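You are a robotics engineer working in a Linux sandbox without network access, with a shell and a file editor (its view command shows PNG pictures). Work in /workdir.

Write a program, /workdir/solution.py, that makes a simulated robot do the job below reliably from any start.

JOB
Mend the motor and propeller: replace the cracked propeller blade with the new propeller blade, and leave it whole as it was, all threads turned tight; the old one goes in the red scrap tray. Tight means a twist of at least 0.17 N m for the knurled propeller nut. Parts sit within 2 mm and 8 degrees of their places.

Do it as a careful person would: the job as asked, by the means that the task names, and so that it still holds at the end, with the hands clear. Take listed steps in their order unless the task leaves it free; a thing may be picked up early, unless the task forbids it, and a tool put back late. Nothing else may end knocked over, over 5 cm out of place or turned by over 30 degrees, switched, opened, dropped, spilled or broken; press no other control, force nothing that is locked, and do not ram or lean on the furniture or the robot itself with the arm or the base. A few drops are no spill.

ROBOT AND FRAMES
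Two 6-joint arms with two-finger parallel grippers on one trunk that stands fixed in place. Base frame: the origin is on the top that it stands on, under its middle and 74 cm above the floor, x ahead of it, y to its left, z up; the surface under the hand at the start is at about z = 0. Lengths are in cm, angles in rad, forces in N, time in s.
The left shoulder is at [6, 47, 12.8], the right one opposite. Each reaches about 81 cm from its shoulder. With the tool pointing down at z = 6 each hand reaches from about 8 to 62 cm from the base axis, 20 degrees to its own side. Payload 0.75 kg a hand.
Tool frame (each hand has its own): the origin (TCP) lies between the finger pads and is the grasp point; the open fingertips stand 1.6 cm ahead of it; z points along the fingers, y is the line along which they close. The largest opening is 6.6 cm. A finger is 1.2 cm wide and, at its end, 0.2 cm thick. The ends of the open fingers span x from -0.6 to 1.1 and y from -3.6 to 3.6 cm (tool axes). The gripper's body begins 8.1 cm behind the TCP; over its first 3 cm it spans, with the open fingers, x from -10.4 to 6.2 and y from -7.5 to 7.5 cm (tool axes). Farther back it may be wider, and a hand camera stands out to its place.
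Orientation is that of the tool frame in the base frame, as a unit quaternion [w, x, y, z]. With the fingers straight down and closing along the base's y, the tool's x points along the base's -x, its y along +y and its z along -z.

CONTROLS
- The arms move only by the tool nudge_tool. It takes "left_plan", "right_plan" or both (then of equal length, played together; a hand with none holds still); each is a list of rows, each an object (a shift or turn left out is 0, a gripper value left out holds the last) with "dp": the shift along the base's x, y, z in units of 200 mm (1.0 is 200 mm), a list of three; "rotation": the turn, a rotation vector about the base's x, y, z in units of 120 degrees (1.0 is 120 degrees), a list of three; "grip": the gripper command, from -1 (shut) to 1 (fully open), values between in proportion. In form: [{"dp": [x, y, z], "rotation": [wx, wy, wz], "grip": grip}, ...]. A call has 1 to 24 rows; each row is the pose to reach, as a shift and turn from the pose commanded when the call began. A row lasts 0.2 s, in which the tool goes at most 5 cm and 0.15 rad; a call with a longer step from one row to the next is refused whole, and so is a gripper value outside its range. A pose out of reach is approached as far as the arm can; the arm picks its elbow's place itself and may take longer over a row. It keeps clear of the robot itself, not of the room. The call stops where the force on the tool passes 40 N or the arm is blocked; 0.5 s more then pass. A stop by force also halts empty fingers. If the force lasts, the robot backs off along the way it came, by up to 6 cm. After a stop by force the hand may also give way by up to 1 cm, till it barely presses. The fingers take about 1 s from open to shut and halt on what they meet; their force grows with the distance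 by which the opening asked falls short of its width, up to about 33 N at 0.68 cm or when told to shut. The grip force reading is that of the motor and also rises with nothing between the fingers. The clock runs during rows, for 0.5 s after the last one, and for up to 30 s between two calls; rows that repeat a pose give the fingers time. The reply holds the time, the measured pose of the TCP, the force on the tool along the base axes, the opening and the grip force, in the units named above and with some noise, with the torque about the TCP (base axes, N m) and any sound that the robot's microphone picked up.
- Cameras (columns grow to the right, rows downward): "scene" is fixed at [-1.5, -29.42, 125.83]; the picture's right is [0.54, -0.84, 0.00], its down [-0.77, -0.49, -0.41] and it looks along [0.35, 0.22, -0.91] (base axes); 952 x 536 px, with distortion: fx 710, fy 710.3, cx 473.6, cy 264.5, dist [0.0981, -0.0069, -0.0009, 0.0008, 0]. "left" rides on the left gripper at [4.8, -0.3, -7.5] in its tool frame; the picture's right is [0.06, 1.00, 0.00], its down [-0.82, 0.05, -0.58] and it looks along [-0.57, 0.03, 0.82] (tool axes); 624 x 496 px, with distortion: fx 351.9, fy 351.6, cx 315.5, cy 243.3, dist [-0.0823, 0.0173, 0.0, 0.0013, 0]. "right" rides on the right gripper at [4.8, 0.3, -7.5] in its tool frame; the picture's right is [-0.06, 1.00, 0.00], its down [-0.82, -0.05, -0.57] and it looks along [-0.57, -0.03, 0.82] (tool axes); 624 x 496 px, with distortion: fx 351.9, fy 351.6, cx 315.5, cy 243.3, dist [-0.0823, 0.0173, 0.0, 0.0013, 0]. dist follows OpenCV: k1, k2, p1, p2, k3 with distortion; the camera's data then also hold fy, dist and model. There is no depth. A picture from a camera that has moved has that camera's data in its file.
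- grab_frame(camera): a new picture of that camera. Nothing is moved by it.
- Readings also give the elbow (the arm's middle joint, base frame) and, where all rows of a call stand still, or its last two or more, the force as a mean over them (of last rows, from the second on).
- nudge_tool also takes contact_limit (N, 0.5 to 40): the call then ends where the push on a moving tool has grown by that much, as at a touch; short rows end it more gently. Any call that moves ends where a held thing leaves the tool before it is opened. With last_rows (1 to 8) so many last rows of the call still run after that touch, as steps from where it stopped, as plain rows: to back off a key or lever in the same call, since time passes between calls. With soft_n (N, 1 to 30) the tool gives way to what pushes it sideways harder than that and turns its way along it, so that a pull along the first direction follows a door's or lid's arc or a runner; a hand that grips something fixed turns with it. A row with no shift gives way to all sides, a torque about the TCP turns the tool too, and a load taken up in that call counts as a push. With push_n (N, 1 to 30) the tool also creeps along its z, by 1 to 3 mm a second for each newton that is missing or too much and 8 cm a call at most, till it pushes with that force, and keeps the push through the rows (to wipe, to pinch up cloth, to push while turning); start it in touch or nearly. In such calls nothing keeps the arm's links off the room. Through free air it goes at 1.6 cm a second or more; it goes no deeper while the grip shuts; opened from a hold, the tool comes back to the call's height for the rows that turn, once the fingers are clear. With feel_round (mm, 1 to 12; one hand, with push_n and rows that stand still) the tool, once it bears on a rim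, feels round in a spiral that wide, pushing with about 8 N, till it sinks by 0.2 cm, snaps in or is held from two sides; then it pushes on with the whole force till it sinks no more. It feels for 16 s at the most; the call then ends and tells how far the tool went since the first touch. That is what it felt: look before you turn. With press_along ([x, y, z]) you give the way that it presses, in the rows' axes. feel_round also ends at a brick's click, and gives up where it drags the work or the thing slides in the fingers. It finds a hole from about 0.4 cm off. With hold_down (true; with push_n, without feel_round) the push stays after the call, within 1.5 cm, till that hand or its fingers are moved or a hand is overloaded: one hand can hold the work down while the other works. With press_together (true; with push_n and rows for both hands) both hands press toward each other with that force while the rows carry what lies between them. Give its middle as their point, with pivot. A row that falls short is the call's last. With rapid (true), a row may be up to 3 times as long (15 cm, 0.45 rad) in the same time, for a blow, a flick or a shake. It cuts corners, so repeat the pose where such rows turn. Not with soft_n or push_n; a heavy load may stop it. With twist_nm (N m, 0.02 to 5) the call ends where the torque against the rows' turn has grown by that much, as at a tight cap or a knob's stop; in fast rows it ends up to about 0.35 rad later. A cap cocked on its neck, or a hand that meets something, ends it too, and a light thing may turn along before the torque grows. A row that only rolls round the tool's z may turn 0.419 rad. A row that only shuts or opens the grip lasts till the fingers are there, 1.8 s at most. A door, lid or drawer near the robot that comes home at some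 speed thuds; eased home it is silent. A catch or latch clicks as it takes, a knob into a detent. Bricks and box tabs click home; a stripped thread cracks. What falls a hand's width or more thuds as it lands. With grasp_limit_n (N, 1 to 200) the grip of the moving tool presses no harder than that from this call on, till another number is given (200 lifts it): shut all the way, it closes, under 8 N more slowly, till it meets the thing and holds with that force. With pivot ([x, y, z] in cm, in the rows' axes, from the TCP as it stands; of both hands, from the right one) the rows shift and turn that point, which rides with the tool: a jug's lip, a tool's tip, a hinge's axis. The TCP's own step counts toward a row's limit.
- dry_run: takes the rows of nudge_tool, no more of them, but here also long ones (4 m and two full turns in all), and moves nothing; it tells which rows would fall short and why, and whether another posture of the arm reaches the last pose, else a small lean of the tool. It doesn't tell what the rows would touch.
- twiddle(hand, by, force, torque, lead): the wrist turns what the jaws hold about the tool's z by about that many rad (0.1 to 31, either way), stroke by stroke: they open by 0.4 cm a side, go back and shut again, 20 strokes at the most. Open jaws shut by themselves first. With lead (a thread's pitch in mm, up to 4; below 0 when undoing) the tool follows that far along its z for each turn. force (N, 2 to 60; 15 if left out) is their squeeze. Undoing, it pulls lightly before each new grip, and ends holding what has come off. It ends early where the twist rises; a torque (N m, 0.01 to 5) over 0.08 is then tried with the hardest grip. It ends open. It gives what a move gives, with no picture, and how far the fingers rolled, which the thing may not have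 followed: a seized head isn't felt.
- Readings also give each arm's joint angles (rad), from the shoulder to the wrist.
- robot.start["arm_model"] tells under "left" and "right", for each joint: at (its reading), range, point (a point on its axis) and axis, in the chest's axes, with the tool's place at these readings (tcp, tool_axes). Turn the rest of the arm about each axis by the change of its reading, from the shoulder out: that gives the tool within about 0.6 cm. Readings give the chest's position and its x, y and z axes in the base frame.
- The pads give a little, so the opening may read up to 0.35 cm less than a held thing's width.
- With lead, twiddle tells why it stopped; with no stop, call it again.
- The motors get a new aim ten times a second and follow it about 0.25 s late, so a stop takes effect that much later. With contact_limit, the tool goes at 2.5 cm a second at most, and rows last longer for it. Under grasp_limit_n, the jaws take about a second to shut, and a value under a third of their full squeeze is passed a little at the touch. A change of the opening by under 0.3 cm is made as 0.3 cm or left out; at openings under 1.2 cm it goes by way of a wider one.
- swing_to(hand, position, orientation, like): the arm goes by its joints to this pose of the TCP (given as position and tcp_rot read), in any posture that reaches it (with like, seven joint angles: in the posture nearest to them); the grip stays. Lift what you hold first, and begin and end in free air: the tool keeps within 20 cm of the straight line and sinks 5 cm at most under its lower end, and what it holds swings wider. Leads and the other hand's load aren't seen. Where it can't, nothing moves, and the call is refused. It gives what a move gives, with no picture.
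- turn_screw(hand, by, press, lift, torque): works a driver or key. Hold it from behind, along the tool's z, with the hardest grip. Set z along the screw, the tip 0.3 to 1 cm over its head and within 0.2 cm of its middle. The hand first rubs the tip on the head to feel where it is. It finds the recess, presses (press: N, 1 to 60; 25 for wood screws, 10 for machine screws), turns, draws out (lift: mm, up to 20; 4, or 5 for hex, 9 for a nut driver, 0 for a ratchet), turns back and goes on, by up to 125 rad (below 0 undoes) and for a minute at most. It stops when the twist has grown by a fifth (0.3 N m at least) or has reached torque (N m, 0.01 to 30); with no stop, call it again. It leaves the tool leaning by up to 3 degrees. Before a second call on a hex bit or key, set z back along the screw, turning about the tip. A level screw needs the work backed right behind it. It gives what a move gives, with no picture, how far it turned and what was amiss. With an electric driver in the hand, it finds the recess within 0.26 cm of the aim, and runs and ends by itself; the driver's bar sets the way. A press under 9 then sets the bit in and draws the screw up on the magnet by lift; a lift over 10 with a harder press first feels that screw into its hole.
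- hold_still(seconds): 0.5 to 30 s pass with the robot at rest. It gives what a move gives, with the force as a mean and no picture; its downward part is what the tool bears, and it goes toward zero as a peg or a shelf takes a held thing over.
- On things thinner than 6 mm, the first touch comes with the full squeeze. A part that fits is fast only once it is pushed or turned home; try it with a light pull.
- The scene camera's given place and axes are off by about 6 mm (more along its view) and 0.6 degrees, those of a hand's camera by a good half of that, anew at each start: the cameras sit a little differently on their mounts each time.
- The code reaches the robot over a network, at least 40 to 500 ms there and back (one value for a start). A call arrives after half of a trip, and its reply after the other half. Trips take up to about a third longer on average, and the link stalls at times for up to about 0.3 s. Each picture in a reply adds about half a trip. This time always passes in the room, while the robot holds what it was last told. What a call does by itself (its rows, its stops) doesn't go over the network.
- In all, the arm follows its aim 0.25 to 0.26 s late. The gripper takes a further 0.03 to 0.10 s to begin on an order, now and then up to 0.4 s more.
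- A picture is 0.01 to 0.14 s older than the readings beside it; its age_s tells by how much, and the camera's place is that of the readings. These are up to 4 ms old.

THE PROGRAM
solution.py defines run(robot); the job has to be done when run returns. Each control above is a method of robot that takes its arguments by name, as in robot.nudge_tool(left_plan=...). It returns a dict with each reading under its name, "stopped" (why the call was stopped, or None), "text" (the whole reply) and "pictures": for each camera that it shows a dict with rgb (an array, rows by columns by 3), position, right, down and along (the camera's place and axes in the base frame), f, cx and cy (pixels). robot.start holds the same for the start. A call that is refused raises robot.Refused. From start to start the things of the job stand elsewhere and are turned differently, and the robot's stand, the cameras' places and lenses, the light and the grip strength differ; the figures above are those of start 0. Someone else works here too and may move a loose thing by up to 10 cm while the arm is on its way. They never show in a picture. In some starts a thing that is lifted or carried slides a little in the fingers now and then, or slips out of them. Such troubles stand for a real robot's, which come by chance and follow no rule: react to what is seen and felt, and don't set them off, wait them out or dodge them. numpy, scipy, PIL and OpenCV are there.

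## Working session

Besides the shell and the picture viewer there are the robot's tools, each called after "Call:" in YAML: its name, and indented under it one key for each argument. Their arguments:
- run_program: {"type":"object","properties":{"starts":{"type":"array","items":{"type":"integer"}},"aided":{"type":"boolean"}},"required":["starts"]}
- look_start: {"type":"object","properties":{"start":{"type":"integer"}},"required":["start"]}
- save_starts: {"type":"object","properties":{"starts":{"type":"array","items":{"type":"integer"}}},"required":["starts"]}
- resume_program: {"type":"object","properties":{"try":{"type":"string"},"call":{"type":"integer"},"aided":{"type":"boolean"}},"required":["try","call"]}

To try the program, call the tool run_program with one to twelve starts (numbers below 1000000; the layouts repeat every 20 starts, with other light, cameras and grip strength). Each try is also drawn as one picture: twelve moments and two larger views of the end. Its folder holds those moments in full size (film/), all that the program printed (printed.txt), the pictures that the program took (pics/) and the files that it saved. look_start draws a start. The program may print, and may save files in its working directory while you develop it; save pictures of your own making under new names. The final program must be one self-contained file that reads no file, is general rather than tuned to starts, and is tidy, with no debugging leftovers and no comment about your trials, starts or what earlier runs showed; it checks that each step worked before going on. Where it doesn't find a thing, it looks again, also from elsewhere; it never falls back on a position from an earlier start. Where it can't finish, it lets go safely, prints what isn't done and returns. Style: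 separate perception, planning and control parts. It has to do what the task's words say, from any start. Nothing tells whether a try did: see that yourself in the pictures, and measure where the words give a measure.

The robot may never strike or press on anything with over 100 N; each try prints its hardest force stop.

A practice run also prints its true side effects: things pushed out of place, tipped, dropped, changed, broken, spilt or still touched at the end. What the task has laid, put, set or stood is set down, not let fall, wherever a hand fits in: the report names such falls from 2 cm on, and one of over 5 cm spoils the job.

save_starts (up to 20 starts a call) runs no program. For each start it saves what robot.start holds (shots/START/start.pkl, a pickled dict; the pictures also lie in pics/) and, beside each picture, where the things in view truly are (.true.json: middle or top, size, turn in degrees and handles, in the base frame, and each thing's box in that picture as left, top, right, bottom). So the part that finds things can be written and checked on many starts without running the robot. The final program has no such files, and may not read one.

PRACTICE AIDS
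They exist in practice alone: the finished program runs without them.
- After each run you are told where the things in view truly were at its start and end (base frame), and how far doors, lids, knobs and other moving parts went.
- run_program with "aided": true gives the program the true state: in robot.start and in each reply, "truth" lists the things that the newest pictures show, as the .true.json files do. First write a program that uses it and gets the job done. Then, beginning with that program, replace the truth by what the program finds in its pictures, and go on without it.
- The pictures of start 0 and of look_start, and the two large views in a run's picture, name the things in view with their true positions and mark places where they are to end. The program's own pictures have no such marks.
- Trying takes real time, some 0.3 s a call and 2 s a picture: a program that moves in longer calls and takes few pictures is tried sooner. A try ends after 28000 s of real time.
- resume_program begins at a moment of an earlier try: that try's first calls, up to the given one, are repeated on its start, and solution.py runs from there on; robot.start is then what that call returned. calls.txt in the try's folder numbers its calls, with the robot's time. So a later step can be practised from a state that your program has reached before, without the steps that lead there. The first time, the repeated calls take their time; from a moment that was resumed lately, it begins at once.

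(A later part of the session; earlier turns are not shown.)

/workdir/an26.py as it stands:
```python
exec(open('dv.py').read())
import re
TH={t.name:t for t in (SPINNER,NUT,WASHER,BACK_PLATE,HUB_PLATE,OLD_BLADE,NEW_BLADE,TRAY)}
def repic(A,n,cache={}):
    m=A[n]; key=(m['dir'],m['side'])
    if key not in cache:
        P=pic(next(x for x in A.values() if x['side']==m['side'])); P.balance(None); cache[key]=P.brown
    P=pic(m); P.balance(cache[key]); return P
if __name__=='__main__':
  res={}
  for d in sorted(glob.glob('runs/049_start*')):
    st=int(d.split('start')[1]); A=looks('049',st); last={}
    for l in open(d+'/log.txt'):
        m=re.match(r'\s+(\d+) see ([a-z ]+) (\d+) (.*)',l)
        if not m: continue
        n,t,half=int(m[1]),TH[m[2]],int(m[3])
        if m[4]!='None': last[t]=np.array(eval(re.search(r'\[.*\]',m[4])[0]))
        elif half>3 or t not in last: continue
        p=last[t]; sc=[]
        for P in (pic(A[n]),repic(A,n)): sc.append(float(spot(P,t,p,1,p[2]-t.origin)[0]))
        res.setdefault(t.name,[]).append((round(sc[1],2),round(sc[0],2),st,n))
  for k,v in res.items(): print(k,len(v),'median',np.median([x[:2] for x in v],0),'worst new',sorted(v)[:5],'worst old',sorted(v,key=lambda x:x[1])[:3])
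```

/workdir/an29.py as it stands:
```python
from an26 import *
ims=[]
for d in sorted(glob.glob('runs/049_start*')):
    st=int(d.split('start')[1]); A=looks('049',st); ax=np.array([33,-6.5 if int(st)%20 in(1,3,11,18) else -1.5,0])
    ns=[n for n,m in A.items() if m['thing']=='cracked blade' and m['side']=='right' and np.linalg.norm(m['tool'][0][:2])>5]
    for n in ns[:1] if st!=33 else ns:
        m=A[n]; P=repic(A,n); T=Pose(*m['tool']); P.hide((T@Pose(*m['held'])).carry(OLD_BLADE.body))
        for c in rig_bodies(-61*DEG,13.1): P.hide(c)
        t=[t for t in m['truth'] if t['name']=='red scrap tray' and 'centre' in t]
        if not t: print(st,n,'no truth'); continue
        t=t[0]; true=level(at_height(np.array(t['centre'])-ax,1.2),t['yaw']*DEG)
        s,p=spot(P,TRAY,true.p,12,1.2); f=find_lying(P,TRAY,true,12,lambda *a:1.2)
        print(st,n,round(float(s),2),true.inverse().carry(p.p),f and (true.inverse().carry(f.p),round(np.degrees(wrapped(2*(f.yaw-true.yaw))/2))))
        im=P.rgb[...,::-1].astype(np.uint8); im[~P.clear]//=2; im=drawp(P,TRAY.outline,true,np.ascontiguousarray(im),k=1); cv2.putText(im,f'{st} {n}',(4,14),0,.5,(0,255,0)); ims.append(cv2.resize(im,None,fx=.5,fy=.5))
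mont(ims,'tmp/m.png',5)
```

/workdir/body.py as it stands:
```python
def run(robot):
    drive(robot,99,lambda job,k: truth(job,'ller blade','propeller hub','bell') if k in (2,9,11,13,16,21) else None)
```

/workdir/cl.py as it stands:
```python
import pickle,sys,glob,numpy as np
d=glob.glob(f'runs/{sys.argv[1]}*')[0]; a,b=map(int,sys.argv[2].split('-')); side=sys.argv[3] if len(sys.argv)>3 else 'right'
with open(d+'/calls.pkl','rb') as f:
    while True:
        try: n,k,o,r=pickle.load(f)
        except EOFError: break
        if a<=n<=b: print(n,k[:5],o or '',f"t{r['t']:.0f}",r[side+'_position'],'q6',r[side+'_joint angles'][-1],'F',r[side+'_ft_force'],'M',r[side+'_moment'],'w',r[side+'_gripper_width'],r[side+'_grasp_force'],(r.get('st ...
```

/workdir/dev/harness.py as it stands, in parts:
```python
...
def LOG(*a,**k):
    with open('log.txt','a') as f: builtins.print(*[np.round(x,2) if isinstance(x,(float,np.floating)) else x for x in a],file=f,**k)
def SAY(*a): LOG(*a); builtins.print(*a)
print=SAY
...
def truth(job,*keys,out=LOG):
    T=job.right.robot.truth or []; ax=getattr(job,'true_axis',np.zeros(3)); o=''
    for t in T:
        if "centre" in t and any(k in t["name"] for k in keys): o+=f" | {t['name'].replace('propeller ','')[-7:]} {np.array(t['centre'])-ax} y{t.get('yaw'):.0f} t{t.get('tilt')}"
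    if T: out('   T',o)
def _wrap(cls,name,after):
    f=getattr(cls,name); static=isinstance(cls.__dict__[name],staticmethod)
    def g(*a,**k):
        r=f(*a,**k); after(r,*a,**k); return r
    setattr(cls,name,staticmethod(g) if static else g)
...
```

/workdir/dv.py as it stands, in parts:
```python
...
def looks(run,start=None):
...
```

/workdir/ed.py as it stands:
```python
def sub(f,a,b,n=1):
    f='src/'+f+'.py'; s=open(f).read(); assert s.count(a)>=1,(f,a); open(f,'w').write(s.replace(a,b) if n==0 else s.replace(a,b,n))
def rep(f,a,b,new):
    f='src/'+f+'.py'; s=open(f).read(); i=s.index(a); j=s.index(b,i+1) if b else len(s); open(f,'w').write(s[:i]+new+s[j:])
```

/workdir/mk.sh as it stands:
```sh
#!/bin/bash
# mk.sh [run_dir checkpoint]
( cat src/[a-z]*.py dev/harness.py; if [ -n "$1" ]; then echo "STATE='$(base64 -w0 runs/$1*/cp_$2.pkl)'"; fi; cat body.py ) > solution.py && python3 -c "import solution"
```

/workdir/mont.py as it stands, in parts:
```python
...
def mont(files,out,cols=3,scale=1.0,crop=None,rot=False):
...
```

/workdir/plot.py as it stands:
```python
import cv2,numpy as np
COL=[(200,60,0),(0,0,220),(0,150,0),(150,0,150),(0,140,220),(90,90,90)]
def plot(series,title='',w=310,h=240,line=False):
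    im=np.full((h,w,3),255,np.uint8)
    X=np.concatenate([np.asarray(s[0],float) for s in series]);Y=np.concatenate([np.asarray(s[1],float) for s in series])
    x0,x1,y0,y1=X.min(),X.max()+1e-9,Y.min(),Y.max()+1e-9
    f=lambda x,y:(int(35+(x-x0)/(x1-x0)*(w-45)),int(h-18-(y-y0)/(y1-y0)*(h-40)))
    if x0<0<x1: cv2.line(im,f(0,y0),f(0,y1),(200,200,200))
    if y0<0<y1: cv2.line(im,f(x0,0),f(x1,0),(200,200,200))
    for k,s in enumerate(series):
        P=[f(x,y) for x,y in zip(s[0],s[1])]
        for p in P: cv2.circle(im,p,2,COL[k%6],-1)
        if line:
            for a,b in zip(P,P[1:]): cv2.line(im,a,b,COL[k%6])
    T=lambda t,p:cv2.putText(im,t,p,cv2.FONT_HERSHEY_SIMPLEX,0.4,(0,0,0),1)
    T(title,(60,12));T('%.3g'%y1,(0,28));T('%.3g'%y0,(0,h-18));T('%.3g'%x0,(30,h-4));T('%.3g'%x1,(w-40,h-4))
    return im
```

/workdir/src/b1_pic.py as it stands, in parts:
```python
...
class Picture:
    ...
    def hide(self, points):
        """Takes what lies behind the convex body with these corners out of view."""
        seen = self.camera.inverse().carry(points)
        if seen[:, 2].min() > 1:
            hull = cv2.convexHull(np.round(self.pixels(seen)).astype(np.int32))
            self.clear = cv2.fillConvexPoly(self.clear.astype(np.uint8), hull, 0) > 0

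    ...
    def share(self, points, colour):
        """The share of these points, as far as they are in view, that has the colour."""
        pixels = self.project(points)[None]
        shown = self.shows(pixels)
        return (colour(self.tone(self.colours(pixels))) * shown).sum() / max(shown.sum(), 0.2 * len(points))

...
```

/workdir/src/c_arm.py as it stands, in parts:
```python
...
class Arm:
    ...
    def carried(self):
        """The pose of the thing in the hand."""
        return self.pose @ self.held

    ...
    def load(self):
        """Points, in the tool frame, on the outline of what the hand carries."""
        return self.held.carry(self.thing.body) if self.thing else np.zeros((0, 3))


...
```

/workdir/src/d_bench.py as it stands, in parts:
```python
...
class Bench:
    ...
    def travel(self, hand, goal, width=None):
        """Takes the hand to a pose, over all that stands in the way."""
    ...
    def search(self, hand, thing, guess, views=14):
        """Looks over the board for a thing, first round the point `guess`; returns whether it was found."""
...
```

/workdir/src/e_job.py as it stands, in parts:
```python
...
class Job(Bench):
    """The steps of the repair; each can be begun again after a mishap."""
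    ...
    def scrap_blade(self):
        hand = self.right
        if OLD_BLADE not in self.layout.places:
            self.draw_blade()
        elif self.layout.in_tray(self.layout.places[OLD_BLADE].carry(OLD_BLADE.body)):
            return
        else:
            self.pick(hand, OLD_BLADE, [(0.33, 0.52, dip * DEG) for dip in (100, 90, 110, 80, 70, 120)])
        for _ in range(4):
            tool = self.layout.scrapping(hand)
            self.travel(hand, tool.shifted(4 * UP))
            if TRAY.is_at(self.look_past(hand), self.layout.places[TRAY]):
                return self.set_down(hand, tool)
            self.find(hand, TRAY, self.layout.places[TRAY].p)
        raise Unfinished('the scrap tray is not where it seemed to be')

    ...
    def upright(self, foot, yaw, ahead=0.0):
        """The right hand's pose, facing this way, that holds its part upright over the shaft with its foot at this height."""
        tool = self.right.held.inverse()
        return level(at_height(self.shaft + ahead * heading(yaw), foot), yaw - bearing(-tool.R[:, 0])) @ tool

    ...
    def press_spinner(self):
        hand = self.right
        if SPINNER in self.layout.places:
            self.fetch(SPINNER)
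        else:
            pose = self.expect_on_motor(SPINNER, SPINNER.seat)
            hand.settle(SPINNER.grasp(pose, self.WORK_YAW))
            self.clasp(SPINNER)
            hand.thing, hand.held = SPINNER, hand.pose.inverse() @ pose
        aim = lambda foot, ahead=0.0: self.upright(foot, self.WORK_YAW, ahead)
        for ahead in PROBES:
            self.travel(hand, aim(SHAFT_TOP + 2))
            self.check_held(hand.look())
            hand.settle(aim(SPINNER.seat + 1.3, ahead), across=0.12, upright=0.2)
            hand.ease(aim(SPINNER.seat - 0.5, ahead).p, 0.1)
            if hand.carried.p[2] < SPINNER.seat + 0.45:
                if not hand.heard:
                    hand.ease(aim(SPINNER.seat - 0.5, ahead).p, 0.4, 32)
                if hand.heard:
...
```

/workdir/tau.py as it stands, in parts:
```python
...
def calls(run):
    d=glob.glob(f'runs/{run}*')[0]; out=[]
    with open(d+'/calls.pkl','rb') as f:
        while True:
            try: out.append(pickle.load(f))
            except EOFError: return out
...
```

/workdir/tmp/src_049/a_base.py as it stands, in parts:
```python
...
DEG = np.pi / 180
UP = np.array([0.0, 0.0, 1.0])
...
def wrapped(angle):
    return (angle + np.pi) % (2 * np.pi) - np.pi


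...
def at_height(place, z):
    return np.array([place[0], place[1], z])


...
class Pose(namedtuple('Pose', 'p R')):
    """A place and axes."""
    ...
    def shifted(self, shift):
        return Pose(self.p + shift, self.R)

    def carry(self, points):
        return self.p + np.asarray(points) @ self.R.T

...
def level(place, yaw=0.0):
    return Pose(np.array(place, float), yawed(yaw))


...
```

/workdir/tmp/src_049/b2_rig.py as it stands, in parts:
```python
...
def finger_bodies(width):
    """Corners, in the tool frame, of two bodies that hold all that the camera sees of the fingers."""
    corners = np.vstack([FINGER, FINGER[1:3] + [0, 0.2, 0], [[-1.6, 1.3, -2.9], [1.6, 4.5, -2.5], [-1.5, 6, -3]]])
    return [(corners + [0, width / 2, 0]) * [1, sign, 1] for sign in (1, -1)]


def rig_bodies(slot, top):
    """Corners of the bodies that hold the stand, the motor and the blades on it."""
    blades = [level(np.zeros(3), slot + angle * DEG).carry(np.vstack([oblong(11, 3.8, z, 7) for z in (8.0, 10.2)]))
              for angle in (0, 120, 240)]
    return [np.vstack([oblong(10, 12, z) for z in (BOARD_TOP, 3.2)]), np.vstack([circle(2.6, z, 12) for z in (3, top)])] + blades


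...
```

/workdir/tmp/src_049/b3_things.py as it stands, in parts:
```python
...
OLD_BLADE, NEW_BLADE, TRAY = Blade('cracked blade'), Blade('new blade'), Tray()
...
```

View /workdir/tmp/m.png

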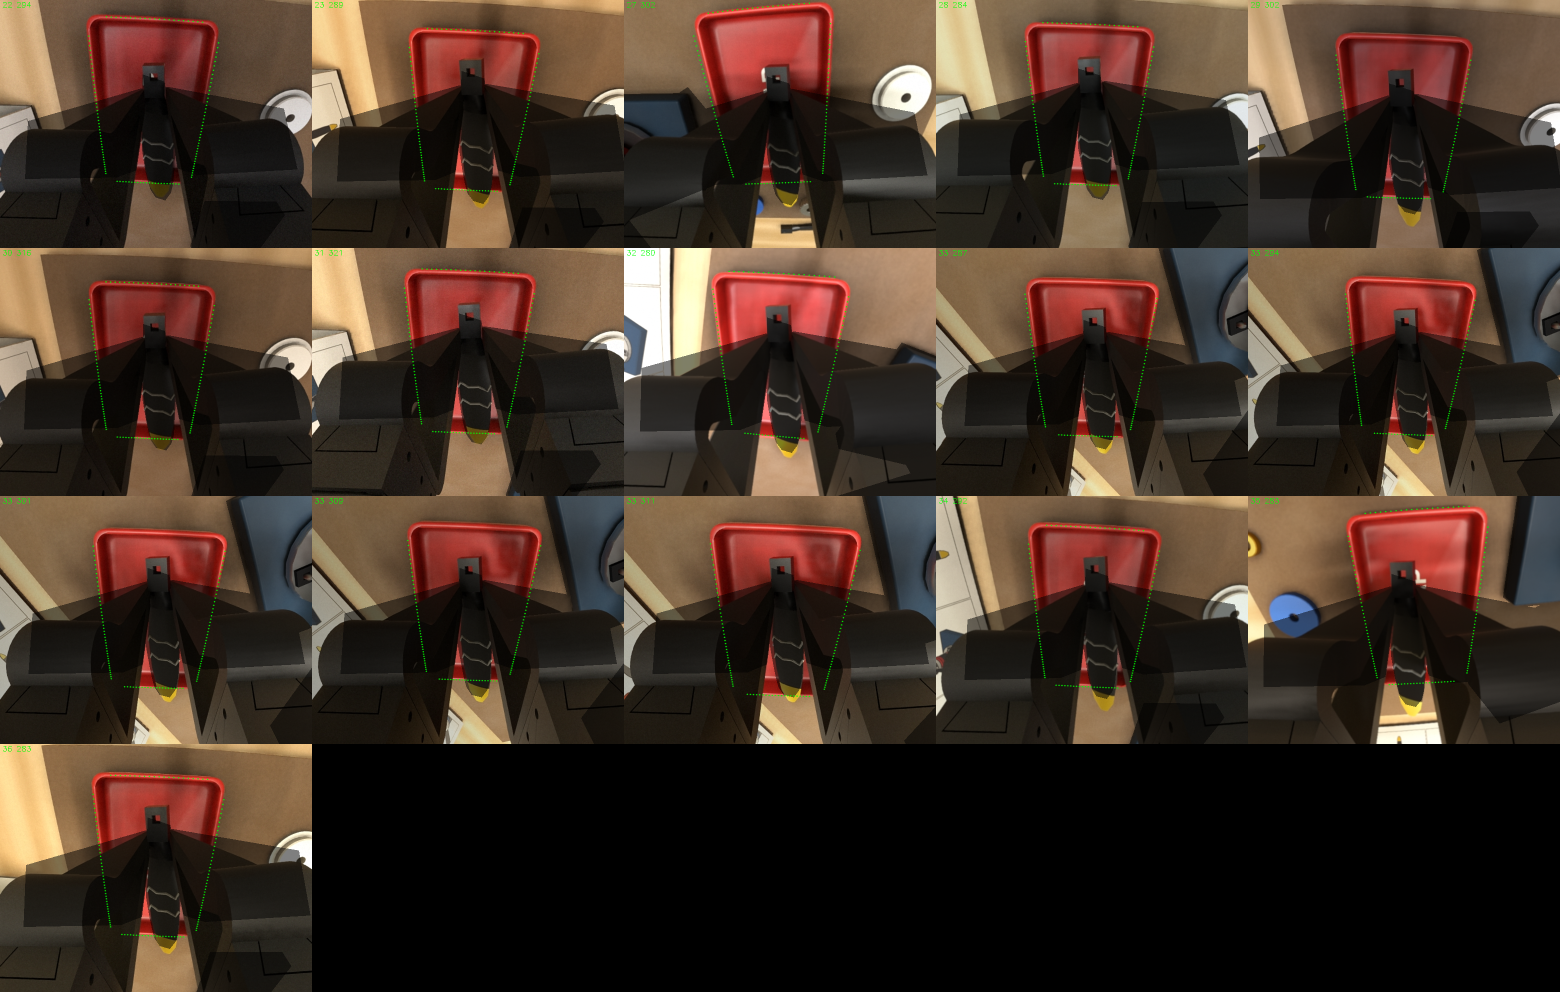

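```bash
cd /workdir && cat > an30.py <<'E'
from an26 import *
ims=[]
for st,n in ((32,280),(23,312),(22,521),(32,305),(32,10),(32,16)):
    A=looks('049',st); n=min(A,key=lambda k:abs(k-n)); P=repic(A,n); im=(255*(P.rgb[...,::-1]/255)**.6).astype(np.uint8); im[~P.clear,1]=np.minimum(im[~P.clear,1].astype(int)+50,255); im=np.ascontiguousarray(im); cv2.putText(im,f"{st} {n} {A[n]['width']}",(4,14),0,.5,(0,255,0)); ims.append(cv2.resize(im,None,fx=.8,fy=.8))
mont(ims,'tmp/m.png',3)
E
python3 an30.py
```

```text
(no output)
```

View /workdir/tmp/m.png

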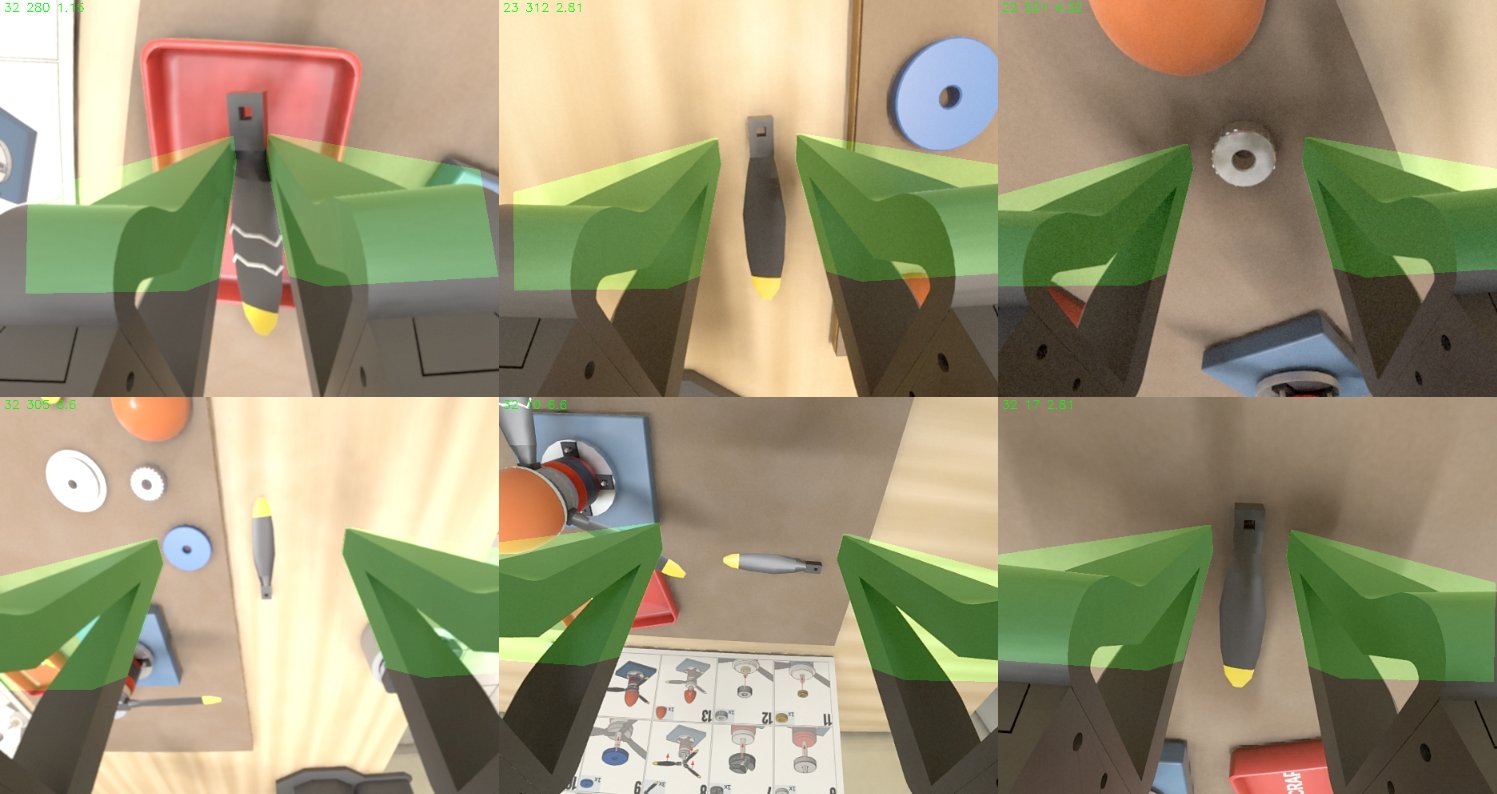

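```bash
cd /workdir && python3 - <<'E'
from ed import *
sub('b2_rig','[[-1.6, 1.3, -2.9], [1.6, 4.5, -2.5], [-1.5, 6, -3]]','[[1.6, 4.5, -2.5], [-1.5, 9, -3], [-3.0, 0.85, -6.3], [-3.0, 9, -6.3]]')
E
python3 an30.py; cp tmp/m.png tmp/m1.png; python3 an29.py
```

```text
22 294 0.53 [-0.25  0.5   0.  ] None
23 289 0.47 [0.   0.25 0.  ] None
27 302 0.47 [-0.77 -0.2   0.  ] None
28 284 0.47 [-0.25  0.25  0.  ] None
29 302 0.49 [0.5  0.25 0.  ] None
30 316 0.49 [0.  0.5 0. ] None
31 321 0.48 [-0.25  0.25  0.  ] None
32 280 0.48 [-0.18  0.31  0.  ] None
33 287 0.45 [-0.1  -0.34  0.  ] None
33 292 no truth
33 294 0.42 [-0.02  0.56  0.  ] None
33 299 no truth
33 301 0.44 [-0.19 -0.68  0.  ] None
33 307 no truth
33 309 0.42 [-0.1  -0.34  0.  ] None
33 311 0.44 [ 0.02 -0.56  0.  ] None
34 292 0.5 [ 0.25 -0.25  0.  ] None
35 283 0.48 [-0.5  -0.03  0.  ] None
36 283 0.48 [0.5 0.5 0. ] None
```

View /workdir/tmp/m1.png

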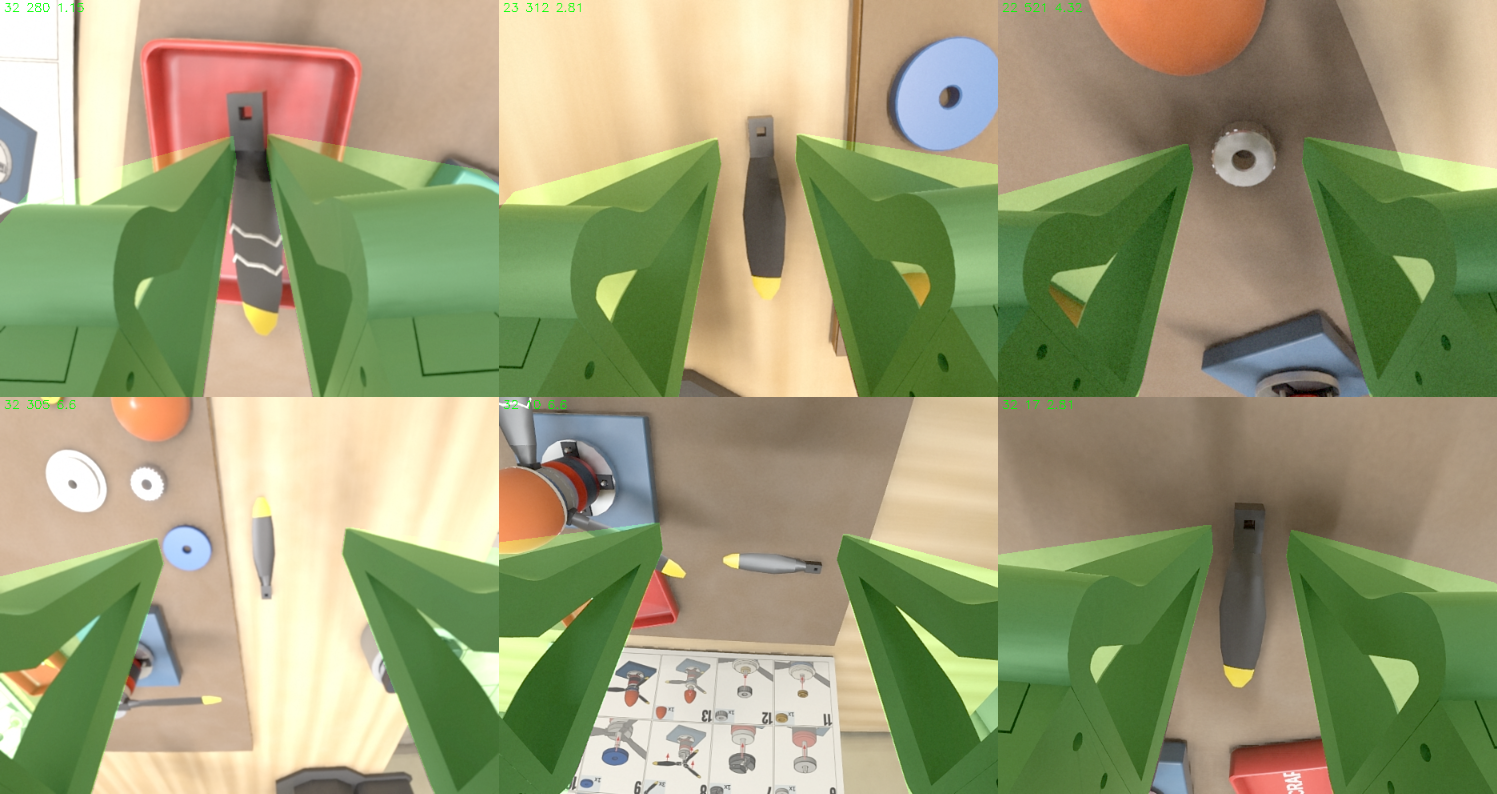

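```bash
cd /workdir && cat > an29b.py <<'E'
from an26 import *
for d in sorted(glob.glob('runs/049_start*')):
    st=int(d.split('start')[1]); A=looks('049',st); ax=np.array([33,-6.5 if int(st)%20 in(1,3,11,18) else -1.5,0])
    ns=[n for n,m in A.items() if m['thing']=='cracked blade' and m['side']=='right' and np.linalg.norm(m['tool'][0][:2])>5]
    for n in ns[:1]:
        m=A[n]; P=repic(A,n); T=Pose(*m['tool']); P.hide((T@Pose(*m['held'])).carry(OLD_BLADE.body))
        for c in rig_bodies(-61*DEG,13.1): P.hide(c)
        t=[t for t in m['truth'] if t['name']=='red scrap tray' and 'centre' in t][0]; true=level(at_height(np.array(t['centre'])-ax,1.2),t['yaw']*DEG)
        print(st,n,[round(float(min(P.share((true@level(d)).carry(pts),col) for pts,col in TRAY.marks)),2) for d in ([0,0,0],[.6,0,0],[-.6,0,0],[0,.6,0],[0,-.6,0],[1.5,0,0],[-1.5,0,0],[0,1.5,0],[0,-1.5,0],[3,0,0],[-3,0,0])])
E
python3 an29b.py; python3 an26.py
```

```text
22 294 [0.98, 0.97, 0.91, 0.96, 0.85, 0.62, 0.66, 0.64, 0.71, 0.78, 0.56]
23 289 [0.95, 0.73, 0.84, 0.82, 0.88, 0.52, 0.65, 0.66, 0.73, 0.66, 0.38]
27 302 [0.99, 0.82, 0.96, 0.82, 1.0, 0.86, 0.65, 0.63, 0.6, 0.96, 0.63]
28 284 [0.99, 0.75, 0.9, 0.82, 0.88, 0.53, 0.65, 0.68, 0.74, 0.77, 0.47]
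29 302 [1.0, 1.0, 0.91, 0.86, 0.89, 0.53, 0.65, 0.67, 0.72, 0.58, 0.47]
30 316 [0.98, 0.78, 0.91, 0.84, 0.87, 0.53, 0.65, 0.68, 0.75, 0.57, 0.4]
31 321 [0.98, 0.76, 0.88, 0.81, 0.88, 0.51, 0.65, 0.67, 0.75, 0.74, 0.41]
32 280 [1.0, 0.99, 0.76, 0.89, 0.84, 0.64, 0.53, 0.75, 0.65, 0.51, 0.77]
33 287 [0.96, 0.96, 0.74, 0.98, 0.84, 0.66, 0.53, 0.74, 0.67, 0.41, 0.74]
34 292 [0.99, 0.97, 0.89, 0.85, 0.89, 0.54, 0.67, 0.66, 0.75, 0.71, 0.48]
35 283 [0.97, 0.78, 0.93, 0.84, 0.81, 0.73, 0.66, 0.69, 0.38, 0.88, 0.6]
36 283 [0.98, 0.99, 0.86, 0.8, 0.9, 0.51, 0.67, 0.68, 0.74, 0.65, 0.33]
scrap tray 23 median [0.94 0.94] worst new [(0.84, 0.84, 31, 331), (0.85, 0.85, 31, 323), (0.85, 0.85, 31, 327), (0.85, 0.85, 31, 335), (0.86, 0.86, 22, 296)] worst old [(0.84, 0.84, 31, 331), (0.85, 0.85, 31, 323), (0.85, 0.85, 31, 327)]
new blade 105 median [0.92 0.91] worst new [(0.0, 0.0, 23, 312), (0.0, 0.0, 32, 301), (0.71, 0.76, 22, 16), (0.75, 0.77, 23, 48), (0.75, 0.78, 27, 51)] worst old [(0.0, 0.0, 23, 312), (0.0, 0.0, 32, 301), (0.94, 0.01, 23, 320)]
hub plate 20 median [0.94 0.94] worst new [(0.88, 0.88, 30, 398), (0.89, 0.89, 35, 371), (0.9, 0.9, 34, 367), (0.91, 0.91, 22, 368), (0.91, 0.91, 32, 350)] worst old [(0.88, 0.88, 30, 398), (0.89, 0.89, 35, 371), (0.9, 0.9, 34, 367)]
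back plate 20 median [0.92 0.92] worst new [(0.89, 0.9, 36, 427), (0.9, 0.9, 27, 436), (0.9, 0.9, 29, 428), (0.9, 0.9, 30, 457), (0.9, 0.92, 33, 425)] worst old [(0.92, 0.89, 32, 412), (0.9, 0.9, 27, 436), (0.9, 0.9, 29, 428)]
washer 20 median [0.98 0.99] worst new [(0.97, 0.98, 33, 465), (0.98, 0.98, 22, 458), (0.98, 0.98, 28, 455), (0.98, 0.98, 30, 498), (0.98, 0.98, 30, 500)] worst old [(0.98, 0.98, 22, 458), (0.98, 0.98, 28, 455), (0.98, 0.98, 30, 498)]
nut 20 median [0.99 0.99] worst new [(0.95, 0.95, 30, 555), (0.97, 0.96, 22, 521), (0.98, 0.98, 28, 518), (0.98, 0.99, 22, 519), (0.98, 0.99, 33, 520)] worst old [(0.95, 0.95, 30, 555), (0.97, 0.96, 22, 521), (0.99, 0.98, 27, 527)]
spinner 20 median [0.96 0.96] worst new [(0.95, 0.95, 27, 651), (0.95, 0.95, 27, 653), (0.95, 0.95, 28, 637), (0.95, 0.95, 29, 659), (0.95, 0.95, 30, 717)] worst old [(0.95, 0.95, 27, 651), (0.95, 0.95, 27, 653), (0.95, 0.95, 28, 637)]
```

```bash
cd /workdir && for s in 22 27 28 29 30 32 33 34 35 36; do echo "== $s"; grep -E " held " runs/049_start$s/log.txt | sed 's/shaft.*//' | cut -c1-70 | tr -s ' ' | tr '\n' ';'; echo; done; python3 cl.py 049_start30 24-30 left | cut -c1-200
```

```text
== 22
 383 held [ 0.27 -0.02 1.82] [-0.2 0.1 0.4] ; 430 held [ 0.31 -0.01 1.65] [-0.1 0.6 1.1] ; 477 held [0.25 0. 1.67] [ 0.1 -0.7 -0.4] ; 536 held [-0.1 -0.02 1.58] [148.7 0.4 0.3] ; 641 held [-0.05 -0. 2.01] [-0. 0.2 0. ] ;
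== 27
 403 held [ 0.23 -0.02 1.87] [0.1 0.1 0.2] ; 447 held [ 0.32 -0.01 1.63] [-0.1 0.8 1.2] ; 486 held [ 0.26 -0.02 1.64] [-0.1 -0.4 -0.8] ; 544 held [-0.07 -0.04 1.59] [148.7 0.3 0.5] ; 661 held [ 0.08 -0.01 2.19] [-0.3 -0.4 0.1] ;
== 28
 378 held [ 0.3 -0.01 1.79] [0.2 0.2 0.5] ; 422 held [0.36 0.01 1.64] [0.5 0.2 1.6] ; 476 held [ 0.32 -0.01 1.66] [ 0. -0.5 -0.2] ; 532 held [-0.13 -0.02 1.6 ] [149.1 -0.4 0.1] ; 648 held [-0.07 -0. 2.02] [-0.2 0.1 0.9] ;
== 29
 395 held [ 0.11 -0. 1.87] [0.1 0.1 0. ] ; 441 held [0.19 0.01 1.63] [0.1 0.6 1.3] ; 484 held [0.3 0.04 1.6 ] [ 0.3 -0.4 -0.4] ; 545 held [-0.01 -0. 1.63] [148.7 -0. 0.3] ; 668 held [-0.04 0. 2.17] [-0.5 0.1 0.3] ;
== 30
 STOP 28 stopped in row 1 (left hand): the held thing left the tool; ; 419 held [ 0.26 -0. 1.93] [-0.6 -0.3 1. ] ; 468 held [0.36 0.01 1.68] [-0.4 0.1 1.5] ; 513 held [ 0.25 -0.03 1.61] [-0.3 -0.9 0. ] ; 570 held [-0.03 0.03 1.72] [148.6 0.7 -1.6] ; 587 held [-0.04 0.01 1.77] [149. 0.3 -1.3] ; 726 held [0.06 0.02 2.23] [-0.7 -0.1 0.6] ;
== 32
 367 held [ 0.32 -0.01 1.84] [-0. 0.1 0.7] ; 423 held [0.31 0.01 1.63] [0.2 0.8 1.4] ; 472 held [ 0.28 -0.02 1.65] [ 0.3 -0.5 -0.8] ; 528 held [-0.07 -0.02 1.63] [149.1 -0.1 -1. ] ; 632 held [ 0.04 -0.01 2.12] [ 0.1 -0.8 0.7] ;
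== 33
 395 held [0.3 0.01 1.92] [ 0.6 -0. 0.3] ; 439 held [ 0.31 -0.01 1.62] [0.4 0.8 1.1] ; 480 held [ 0.25 -0.02 1.65] [ 0.8 -0.6 -0.5] ; 535 held [-0.15 -0.03 1.62] [149.6 0.2 0.3] ; 634 held [0.03 0.01 2.09] [-0.2 0.1 0.1] ;
== 34
 383 held [ 0.25 -0.01 1.81] [ 0.2 -0.2 0. ] ; 431 held [ 0.2 -0.01 1.61] [0.1 0.6 1. ] ; 469 held [ 0.25 -0.01 1.62] [ 0.6 -0.4 -1.2] ; 529 held [-0.08 0. 1.6 ] [149.1 -0.5 0.2] ; 633 held [0.05 0.01 2.09] [-0.4 -0. -0.3] ;
== 35
 390 held [0.37 0.01 1.85] [ 0.2 -0.5 0.6] ; 431 held [0.35 0.01 1.66] [0.2 0.6 1. ] ; 481 held [ 0.18 -0. 1.61] [ 0.1 -1.1 -0.1] ; 541 held [-0.06 -0. 1.58] [149.1 0.5 1.1] ; 675 held [0.11 0.01 2.19] [-0.5 -0.9 0.3] ;
== 36
 391 held [ 0.15 -0.02 1.88] [ 0.1 -0.4 0.9] ; 439 held [0.4 0.01 1.66] [-0.2 0.6 1.5] ; 480 held [ 0.28 -0. 1.65] [ 0.2 -0.7 -0.5] ; 539 held [-0.12 -0.01 1.57] [149.2 -0.5 -0.2] ; 648 held [0.08 0. 2.08] [-0. -0. 0.2] ;
24 nudge  t35 [41.39, 20.45, 3.01] q6 -0.885 F [-3.8, 2.2, -2.1] M [-0.11, -0.17, -0.03] w 2.81 0.0 
25 nudge  t36 [41.44, 20.48, 3.05] q6 -0.885 F [-0.6, 0.6, -0.7] M [0.08, 0.06, 0.01] w 2.81 0.1 
26 nudge  t38 [41.47, 20.47, 3.07] q6 -0.885 F [-0.1, 0.3, 0.2] M [0.1, 0.11, 0.02] w 1.01 32.6 
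27 nudge  t39 [41.38, 20.6, 5.41] q6 -0.888 F [0.0, -0.7, -4.1] M [-0.07, -0.17, -0.02] w 1.01 32.8 
28 nudge  t41 [41.37, 20.61, 6.01] q6 -0.888 F [2.0, -1.5, 1.2] M [0.16, 0.14, -0.02] w 0.0 26.6 stopped in row 1 (left hand): the held thing left 
29 nudge  t42 [41.33, 20.65, 6.02] q6 -0.888 F [-3.2, 2.2, -0.8] M [-0.12, -0.14, 0.02] w 2.81 0.1 
30 nudge  t44 [41.02, 20.89, 8.61] q6 -0.899 F [0.6, 0.4, -5.0] M [-0.05, -0.18, -0.02] w 2.81 0.1 
```

```bash
cd /workdir && sed -n '/^\[18\]/,/^\[19\]/p' runs/049_start30/log.txt | cut -c1-170 | head -24; grep -c . runs/049_start30/log.txt; for s in 22 27 28 29 30 32 33 34 35 36; do grep -E "nut turn|twist" runs/049_start$s/log.txt | tail -5 | tr -s ' ' | tr '\n' ';'; echo; done
```

```text
[18] screw the nut tight #551 t872 p64
   553 see nut 3 (array([ -7.41, -18.41,   1.18]), 0)
   555 see nut 1 (array([ -7.41, -18.44,   1.21]), 0)
   559 ease False err [-0.18 -0.12  1.1 ] push 3.77 pinch [ -7.76 -18.87   1.26]
   559 floor [-0.   -0.    0.01]
   564 grip r 2.3
   570 held [-0.03  0.03  1.72] [148.6   0.7  -1.6] shaft [-0.12 -0.07 13.  ]
   584 ease False err [0.08 0.04 0.41] push 3.68 thing [-0.07 -0.05 12.91]
   587 held [-0.04  0.01  1.77] [149.    0.3  -1.3] shaft [-0.2  -0.02 13.  ]
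   599 ease False err [0.06 0.05 0.36] push 4.28 thing [-0.15  0.02 12.86]
   608 grip r 2.3
   615 grip r 2.34
   623 grip r 2.34
   630 grip r 2.34
   637 grip r 2.34
   643 grip r 2.34
   655 grip r 2.34
  STOP 656 stopped in row 4 (right hand): the torque grew by the amount asked; the commande
   657 twist -1.45 0.17
   658 twist -1.35 0.22
   659 twist -1.25 0.3
   660 twist -1.16 0.31
   661 twist -1.06 0.4
   nut turn 37.81
177
 608 twist -1.04 0.37; nut turn 37.86;
 611 twist -0.77 0.2; 612 twist -0.67 0.27; 613 twist -0.57 0.3; 614 twist -0.47 0.35; nut turn 38.42;
 599 twist -1.17 0.24; 600 twist -1.07 0.35; nut turn 37.86;
 622 twist -0.82 0.2; 623 twist -0.72 0.14; 624 twist -0.63 0.28; 625 twist -0.53 0.39; nut turn 38.37;
 658 twist -1.35 0.22; 659 twist -1.25 0.3; 660 twist -1.16 0.31; 661 twist -1.06 0.4; nut turn 37.81;
 596 twist -0.82 0.23; 597 twist -0.72 0.16; 598 twist -0.62 0.24; 599 twist -0.53 0.33; nut turn 38.42;
 596 twist -1.28 0.19; 597 twist -1.18 0.23; 598 twist -1.08 0.29; 599 twist -0.99 0.38; nut turn 37.9;
 593 twist -0.89 0.14; 594 twist -0.8 0.21; 595 twist -0.7 0.28; 596 twist -0.6 0.32; nut turn 38.3;
 619 twist -0.81 0.18; 620 twist -0.71 0.15; 621 twist -0.62 0.29; 622 twist -0.52 0.34; nut turn 38.35;
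 602 twist -0.94 0.21; 603 twist -0.84 0.23; 604 twist -0.74 0.32; nut turn 38.09;
```

```bash
cd /workdir && cat > an31.py <<'E'
import pickle,glob,re,numpy as np
for d in sorted(glob.glob('runs/049_start*'))+sorted(glob.glob('runs/048_start*')):
    L=open(d+'/log.txt').read(); m=re.search(r'\[18\].*#(\d+)',L); e=re.search(r'\[19\].*#(\d+)',L)
    if not e: continue
    a,b=int(m[1]),int(e[1]); o='';prev=None
    with open(d+'/calls.pkl','rb') as f:
        while True:
            try: n,k,op,r=pickle.load(f)
            except EOFError: break
            q=r['right_joint angles'][-1]
            if a<n<=b and prev is not None and 2<r['right_gripper_width']<2.6 and q-prev>0.03: o+=f" {q-prev:.2f}:{r['right_moment'][2]:.2f}"
            prev=q
    print(d[5:],o, re.findall(r'thing \[.*?(12\.\d+)\]',L[m.start():e.start()]))
E
python3 an31.py
```

```text
049_start22  2.59:0.01 2.60:0.03 2.59:0.05 2.60:0.06 2.58:0.04 2.60:0.03 2.59:0.07 2.60:0.02 2.59:0.02 2.60:0.04 2.59:0.04 2.60:0.03 2.58:0.02 2.60:0.03 1.51:-0.21 0.05:0.37 ['12.76']
049_start27  2.59:0.01 2.59:0.02 2.59:0.01 2.61:0.05 2.58:0.03 2.60:0.00 2.59:0.00 2.59:0.01 2.59:0.03 2.59:0.08 2.59:0.01 2.60:0.01 2.58:0.04 2.60:0.00 1.57:-0.12 0.07:0.14 0.10:0.20 0.09:0.20 0.10:0.27 0.10:0.30 0.10:0.35 ['12.79']
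049_start28  2.59:0.00 2.60:0.03 2.59:0.03 2.60:0.04 2.58:0.00 2.60:0.00 2.59:0.05 2.61:0.01 2.58:0.02 2.60:-0.02 2.58:0.03 2.60:0.02 2.58:0.00 2.60:0.08 1.40:-0.28 0.04:0.24 0.10:0.35 ['12.73']
049_start29  2.58:0.03 2.60:0.03 2.59:0.06 2.60:0.08 2.59:0.01 2.60:0.03 2.59:0.04 2.60:0.01 2.59:0.03 2.60:0.02 2.59:0.04 2.60:0.01 2.59:0.03 2.60:0.02 1.40:-0.10 0.07:0.19 0.09:0.23 0.10:0.30 0.11:0.20 0.10:0.14 0.09:0.28 0.10:0.39 ['12.73']
049_start30  2.58:0.02 2.60:0.09 2.59:0.05 2.60:0.08 2.59:0.03 2.59:0.04 2.58:-0.02 2.60:0.06 2.59:-0.01 2.60:0.04 2.59:0.04 2.60:0.01 2.58:0.01 2.60:0.07 1.06:-0.07 0.06:0.17 0.10:0.22 0.10:0.30 0.09:0.31 0.10:0.40 ['12.91', '12.86']
049_start32  2.58:-0.01 2.60:0.01 2.58:0.01 2.60:0.04 2.60:0.01 2.60:0.05 2.59:0.04 2.60:0.05 2.58:0.01 2.60:0.03 2.59:0.00 2.59:0.04 2.59:-0.01 2.60:0.01 1.47:-0.14 0.06:0.19 0.09:0.28 0.10:0.31 0.10:0.23 0.10:0.16 0.10:0.24 0.09:0.33 ['12.82']
049_start33  2.59:0.02 2.59:0.01 2.58:0.04 2.60:0.02 2.58:0.02 2.60:0.04 2.59:0.00 2.60:0.02 2.59:0.02 2.60:0.02 2.59:0.04 2.60:0.06 2.58:0.05 2.60:0.02 1.25:-0.13 0.06:0.19 0.10:0.23 0.10:0.29 0.10:0.38 ['12.68']
049_start34  2.59:0.05 2.61:0.04 2.59:0.07 2.59:0.08 2.60:0.01 2.59:0.03 2.58:0.06 2.60:0.04 2.59:0.03 2.60:0.02 2.58:0.02 2.60:0.03 2.59:0.06 2.60:0.05 1.54:-0.16 0.07:0.19 0.11:0.14 0.08:0.21 0.10:0.28 0.10:0.32 ['12.73']
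049_start35  2.59:0.02 2.60:0.05 2.58:0.07 2.60:0.05 2.58:0.01 2.60:0.03 2.59:0.03 2.61:0.04 2.58:0.01 2.61:0.05 2.59:0.08 2.59:0.02 2.58:0.03 2.60:0.01 1.47:-0.11 0.06:0.21 0.09:0.23 0.11:0.18 0.10:0.15 0.09:0.29 0.10:0.34 ['12.75']
049_start36  2.59:0.03 2.59:0.04 2.58:0.01 2.60:0.02 2.59:0.04 2.60:0.05 2.58:0.02 2.60:0.05 2.58:0.04 2.60:0.01 2.58:-0.02 2.60:0.03 2.59:0.02 2.60:0.09 1.53:-0.12 0.06:0.21 0.10:0.23 0.10:0.32 ['12.77']
048_start0  2.58:0.01 2.60:0.05 2.59:0.04 2.59:-0.01 2.58:0.03 2.60:0.07 2.58:0.02 2.61:0.04 2.59:0.00 2.60:0.04 2.60:0.04 2.59:0.05 2.59:0.03 2.60:0.06 1.41:-0.20 0.06:0.25 0.09:0.32 ['12.71']
048_start1  2.58:-0.01 2.61:0.02 2.59:0.00 2.60:0.04 2.59:0.01 2.60:0.05 2.58:0.04 2.60:0.01 2.58:0.08 2.60:0.00 2.59:0.03 2.60:0.05 2.58:0.02 2.60:0.04 1.41:-0.13 0.07:0.17 0.10:0.21 0.09:0.26 0.10:0.23 0.11:0.07 0.09:0.23 0.10:0.32 ['12.81']
048_start4  2.59:0.03 2.60:0.02 2.59:0.03 2.59:0.03 2.60:0.06 2.59:0.03 2.58:0.02 2.61:0.04 2.59:0.07 2.60:0.02 2.59:0.04 2.60:0.03 2.58:0.02 2.60:0.02 1.29:-0.12 0.07:0.18 0.10:0.24 0.10:0.28 0.10:0.27 0.11:0.25 0.10:0.15 0.09:0.28 0.10:0.37 ['12.74']
048_start5  2.60:0.03 2.59:0.04 2.59:0.02 2.60:0.06 2.59:0.03 2.59:0.02 2.59:0.02 2.60:0.05 2.59:0.06 2.60:0.04 2.58:0.05 2.60:0.02 2.58:0.02 2.60:0.02 1.31:-0.06 0.07:0.20 0.10:0.22 0.10:0.26 0.09:0.34 ['12.69']
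048_start6  2.59:0.03 2.59:0.02 2.59:0.06 2.60:0.02 2.59:0.05 2.60:0.03 2.59:0.02 2.60:0.03 2.59:0.04 2.60:0.06 2.59:0.06 2.59:0.01 2.59:0.06 2.60:0.02 1.38:-0.28 0.04:0.34 ['12.76']
```

```bash
cd /workdir && cat > an32.py <<'E'
exec(open('dv.py').read())
for d in sorted(glob.glob('runs/049_start*')):
    st=int(d.split('start')[1]); A=looks('049',st); o=[]
    for n,m in A.items():
        T={t['name']:t for t in m['truth'] or [] if 'centre' in t}
        if 'knurled propeller nut' in T and 'red motor bell' in T and T['knurled propeller nut']['centre'][2]>12 and T['knurled propeller nut']['centre'][2]<12.7:
            o.append((n,round((T['knurled propeller nut']['yaw']-T['red motor bell']['yaw'])%360,1),T['knurled propeller nut']['centre'][2]))
    print(st,o[:1],o[-1:])
print([t for t in m['truth'] if 'nut' in t['name'] or 'spinner' in t['name']])
E
python3 an32.py
```

```text
22 [(118, 0.0, 12.5)] [(673, 197.0, 12.5)]
23 [(120, 0.0, 12.5)] [(120, 0.0, 12.5)]
27 [(130, 0.0, 12.5)] [(680, 192.0, 12.5)]
28 [(119, 0.0, 12.5)] [(671, 195.0, 12.5)]
29 [(134, 0.0, 12.5)] [(688, 192.0, 12.5)]
30 [(140, 0.0, 12.5)] [(752, 195.0, 12.5)]
31 [(143, 0.0, 12.5)] [(143, 0.0, 12.5)]
32 [(112, 0.0, 12.5)] [(656, 195.0, 12.5)]
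33 [(120, 0.0, 12.5)] [(658, 195.0, 12.5)]
34 [(121, 0.0, 12.5)] [(658, 201.0, 12.5)]
35 [(117, 0.0, 12.5)] [(696, 199.0, 12.5)]
36 [(115, 0.0, 12.5)] [(680, 197.0, 12.5)]
[{'name': 'white spinner back plate', 'centre': [32.9, -1.2, 10.9], 'size': [5.0, 5.0, 0.9], 'yaw': -88.0, 'tilt': 0, 'foot_top_z': [10.5, 11.4]}, {'name': 'knurled propeller nut', 'centre': [32.9, -1.2, 12.5], 'size': [2.5, 2.5, 1.1], 'yaw': 110.0, 'tilt': 0, 'foot_top_z': [12.0, 13.1]}, {'name': 'orange spinner', 'centre': [32.9, -1.2, 13.3], 'size': [5.0, 5.0, 5.0], 'yaw': 29.0, 'tilt': 0, 'foot_top_z': [10.9, 15.8]}]
```

```bash
cd /workdir && python3 - <<'E'
from ed import *
sub('e_job','self.travel(hand, tool.shifted(4 * UP))','self.travel(hand, tool.shifted(7 * UP))')
sub('e_job','''        aim = lambda foot, ahead=0.0: self.upright(foot, self.WORK_YAW, ahead)
''','''        yaw = self.WORK_YAW + wrapped(self.layout.slot - self.hub.yaw)
        aim = lambda foot, ahead=0.0: self.upright(foot, yaw, ahead)
''')
E
cat >> dev/harness.py <<'E'
_spot=spot
def spot(P,t,*a):
    r=_spot(P,t,*a)
    if r[0]<0.75: LOG('     spot',t.name,float(r[0]),r[1] and r[1].p)
    return r
_wrap(Picture,'share',lambda r,P,pts,col: 0.2<r<0.8 and LOG('     share',col.__name__,float(r)))
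_rec=Job.recover
def _rec2(job):
    for h in (job.left,job.right):
        if h.thing: SAY('   lost',h.thing.name,h.carried.p,h.width,'#',h.robot.n)
    _rec(job); truth(job,'blade','plate','washer','nut','orange')
Job.recover=_rec2
E
./mk.sh && rm -rf tmp/src_050 && cp -r src tmp/src_050
```

```text
(no output)
```

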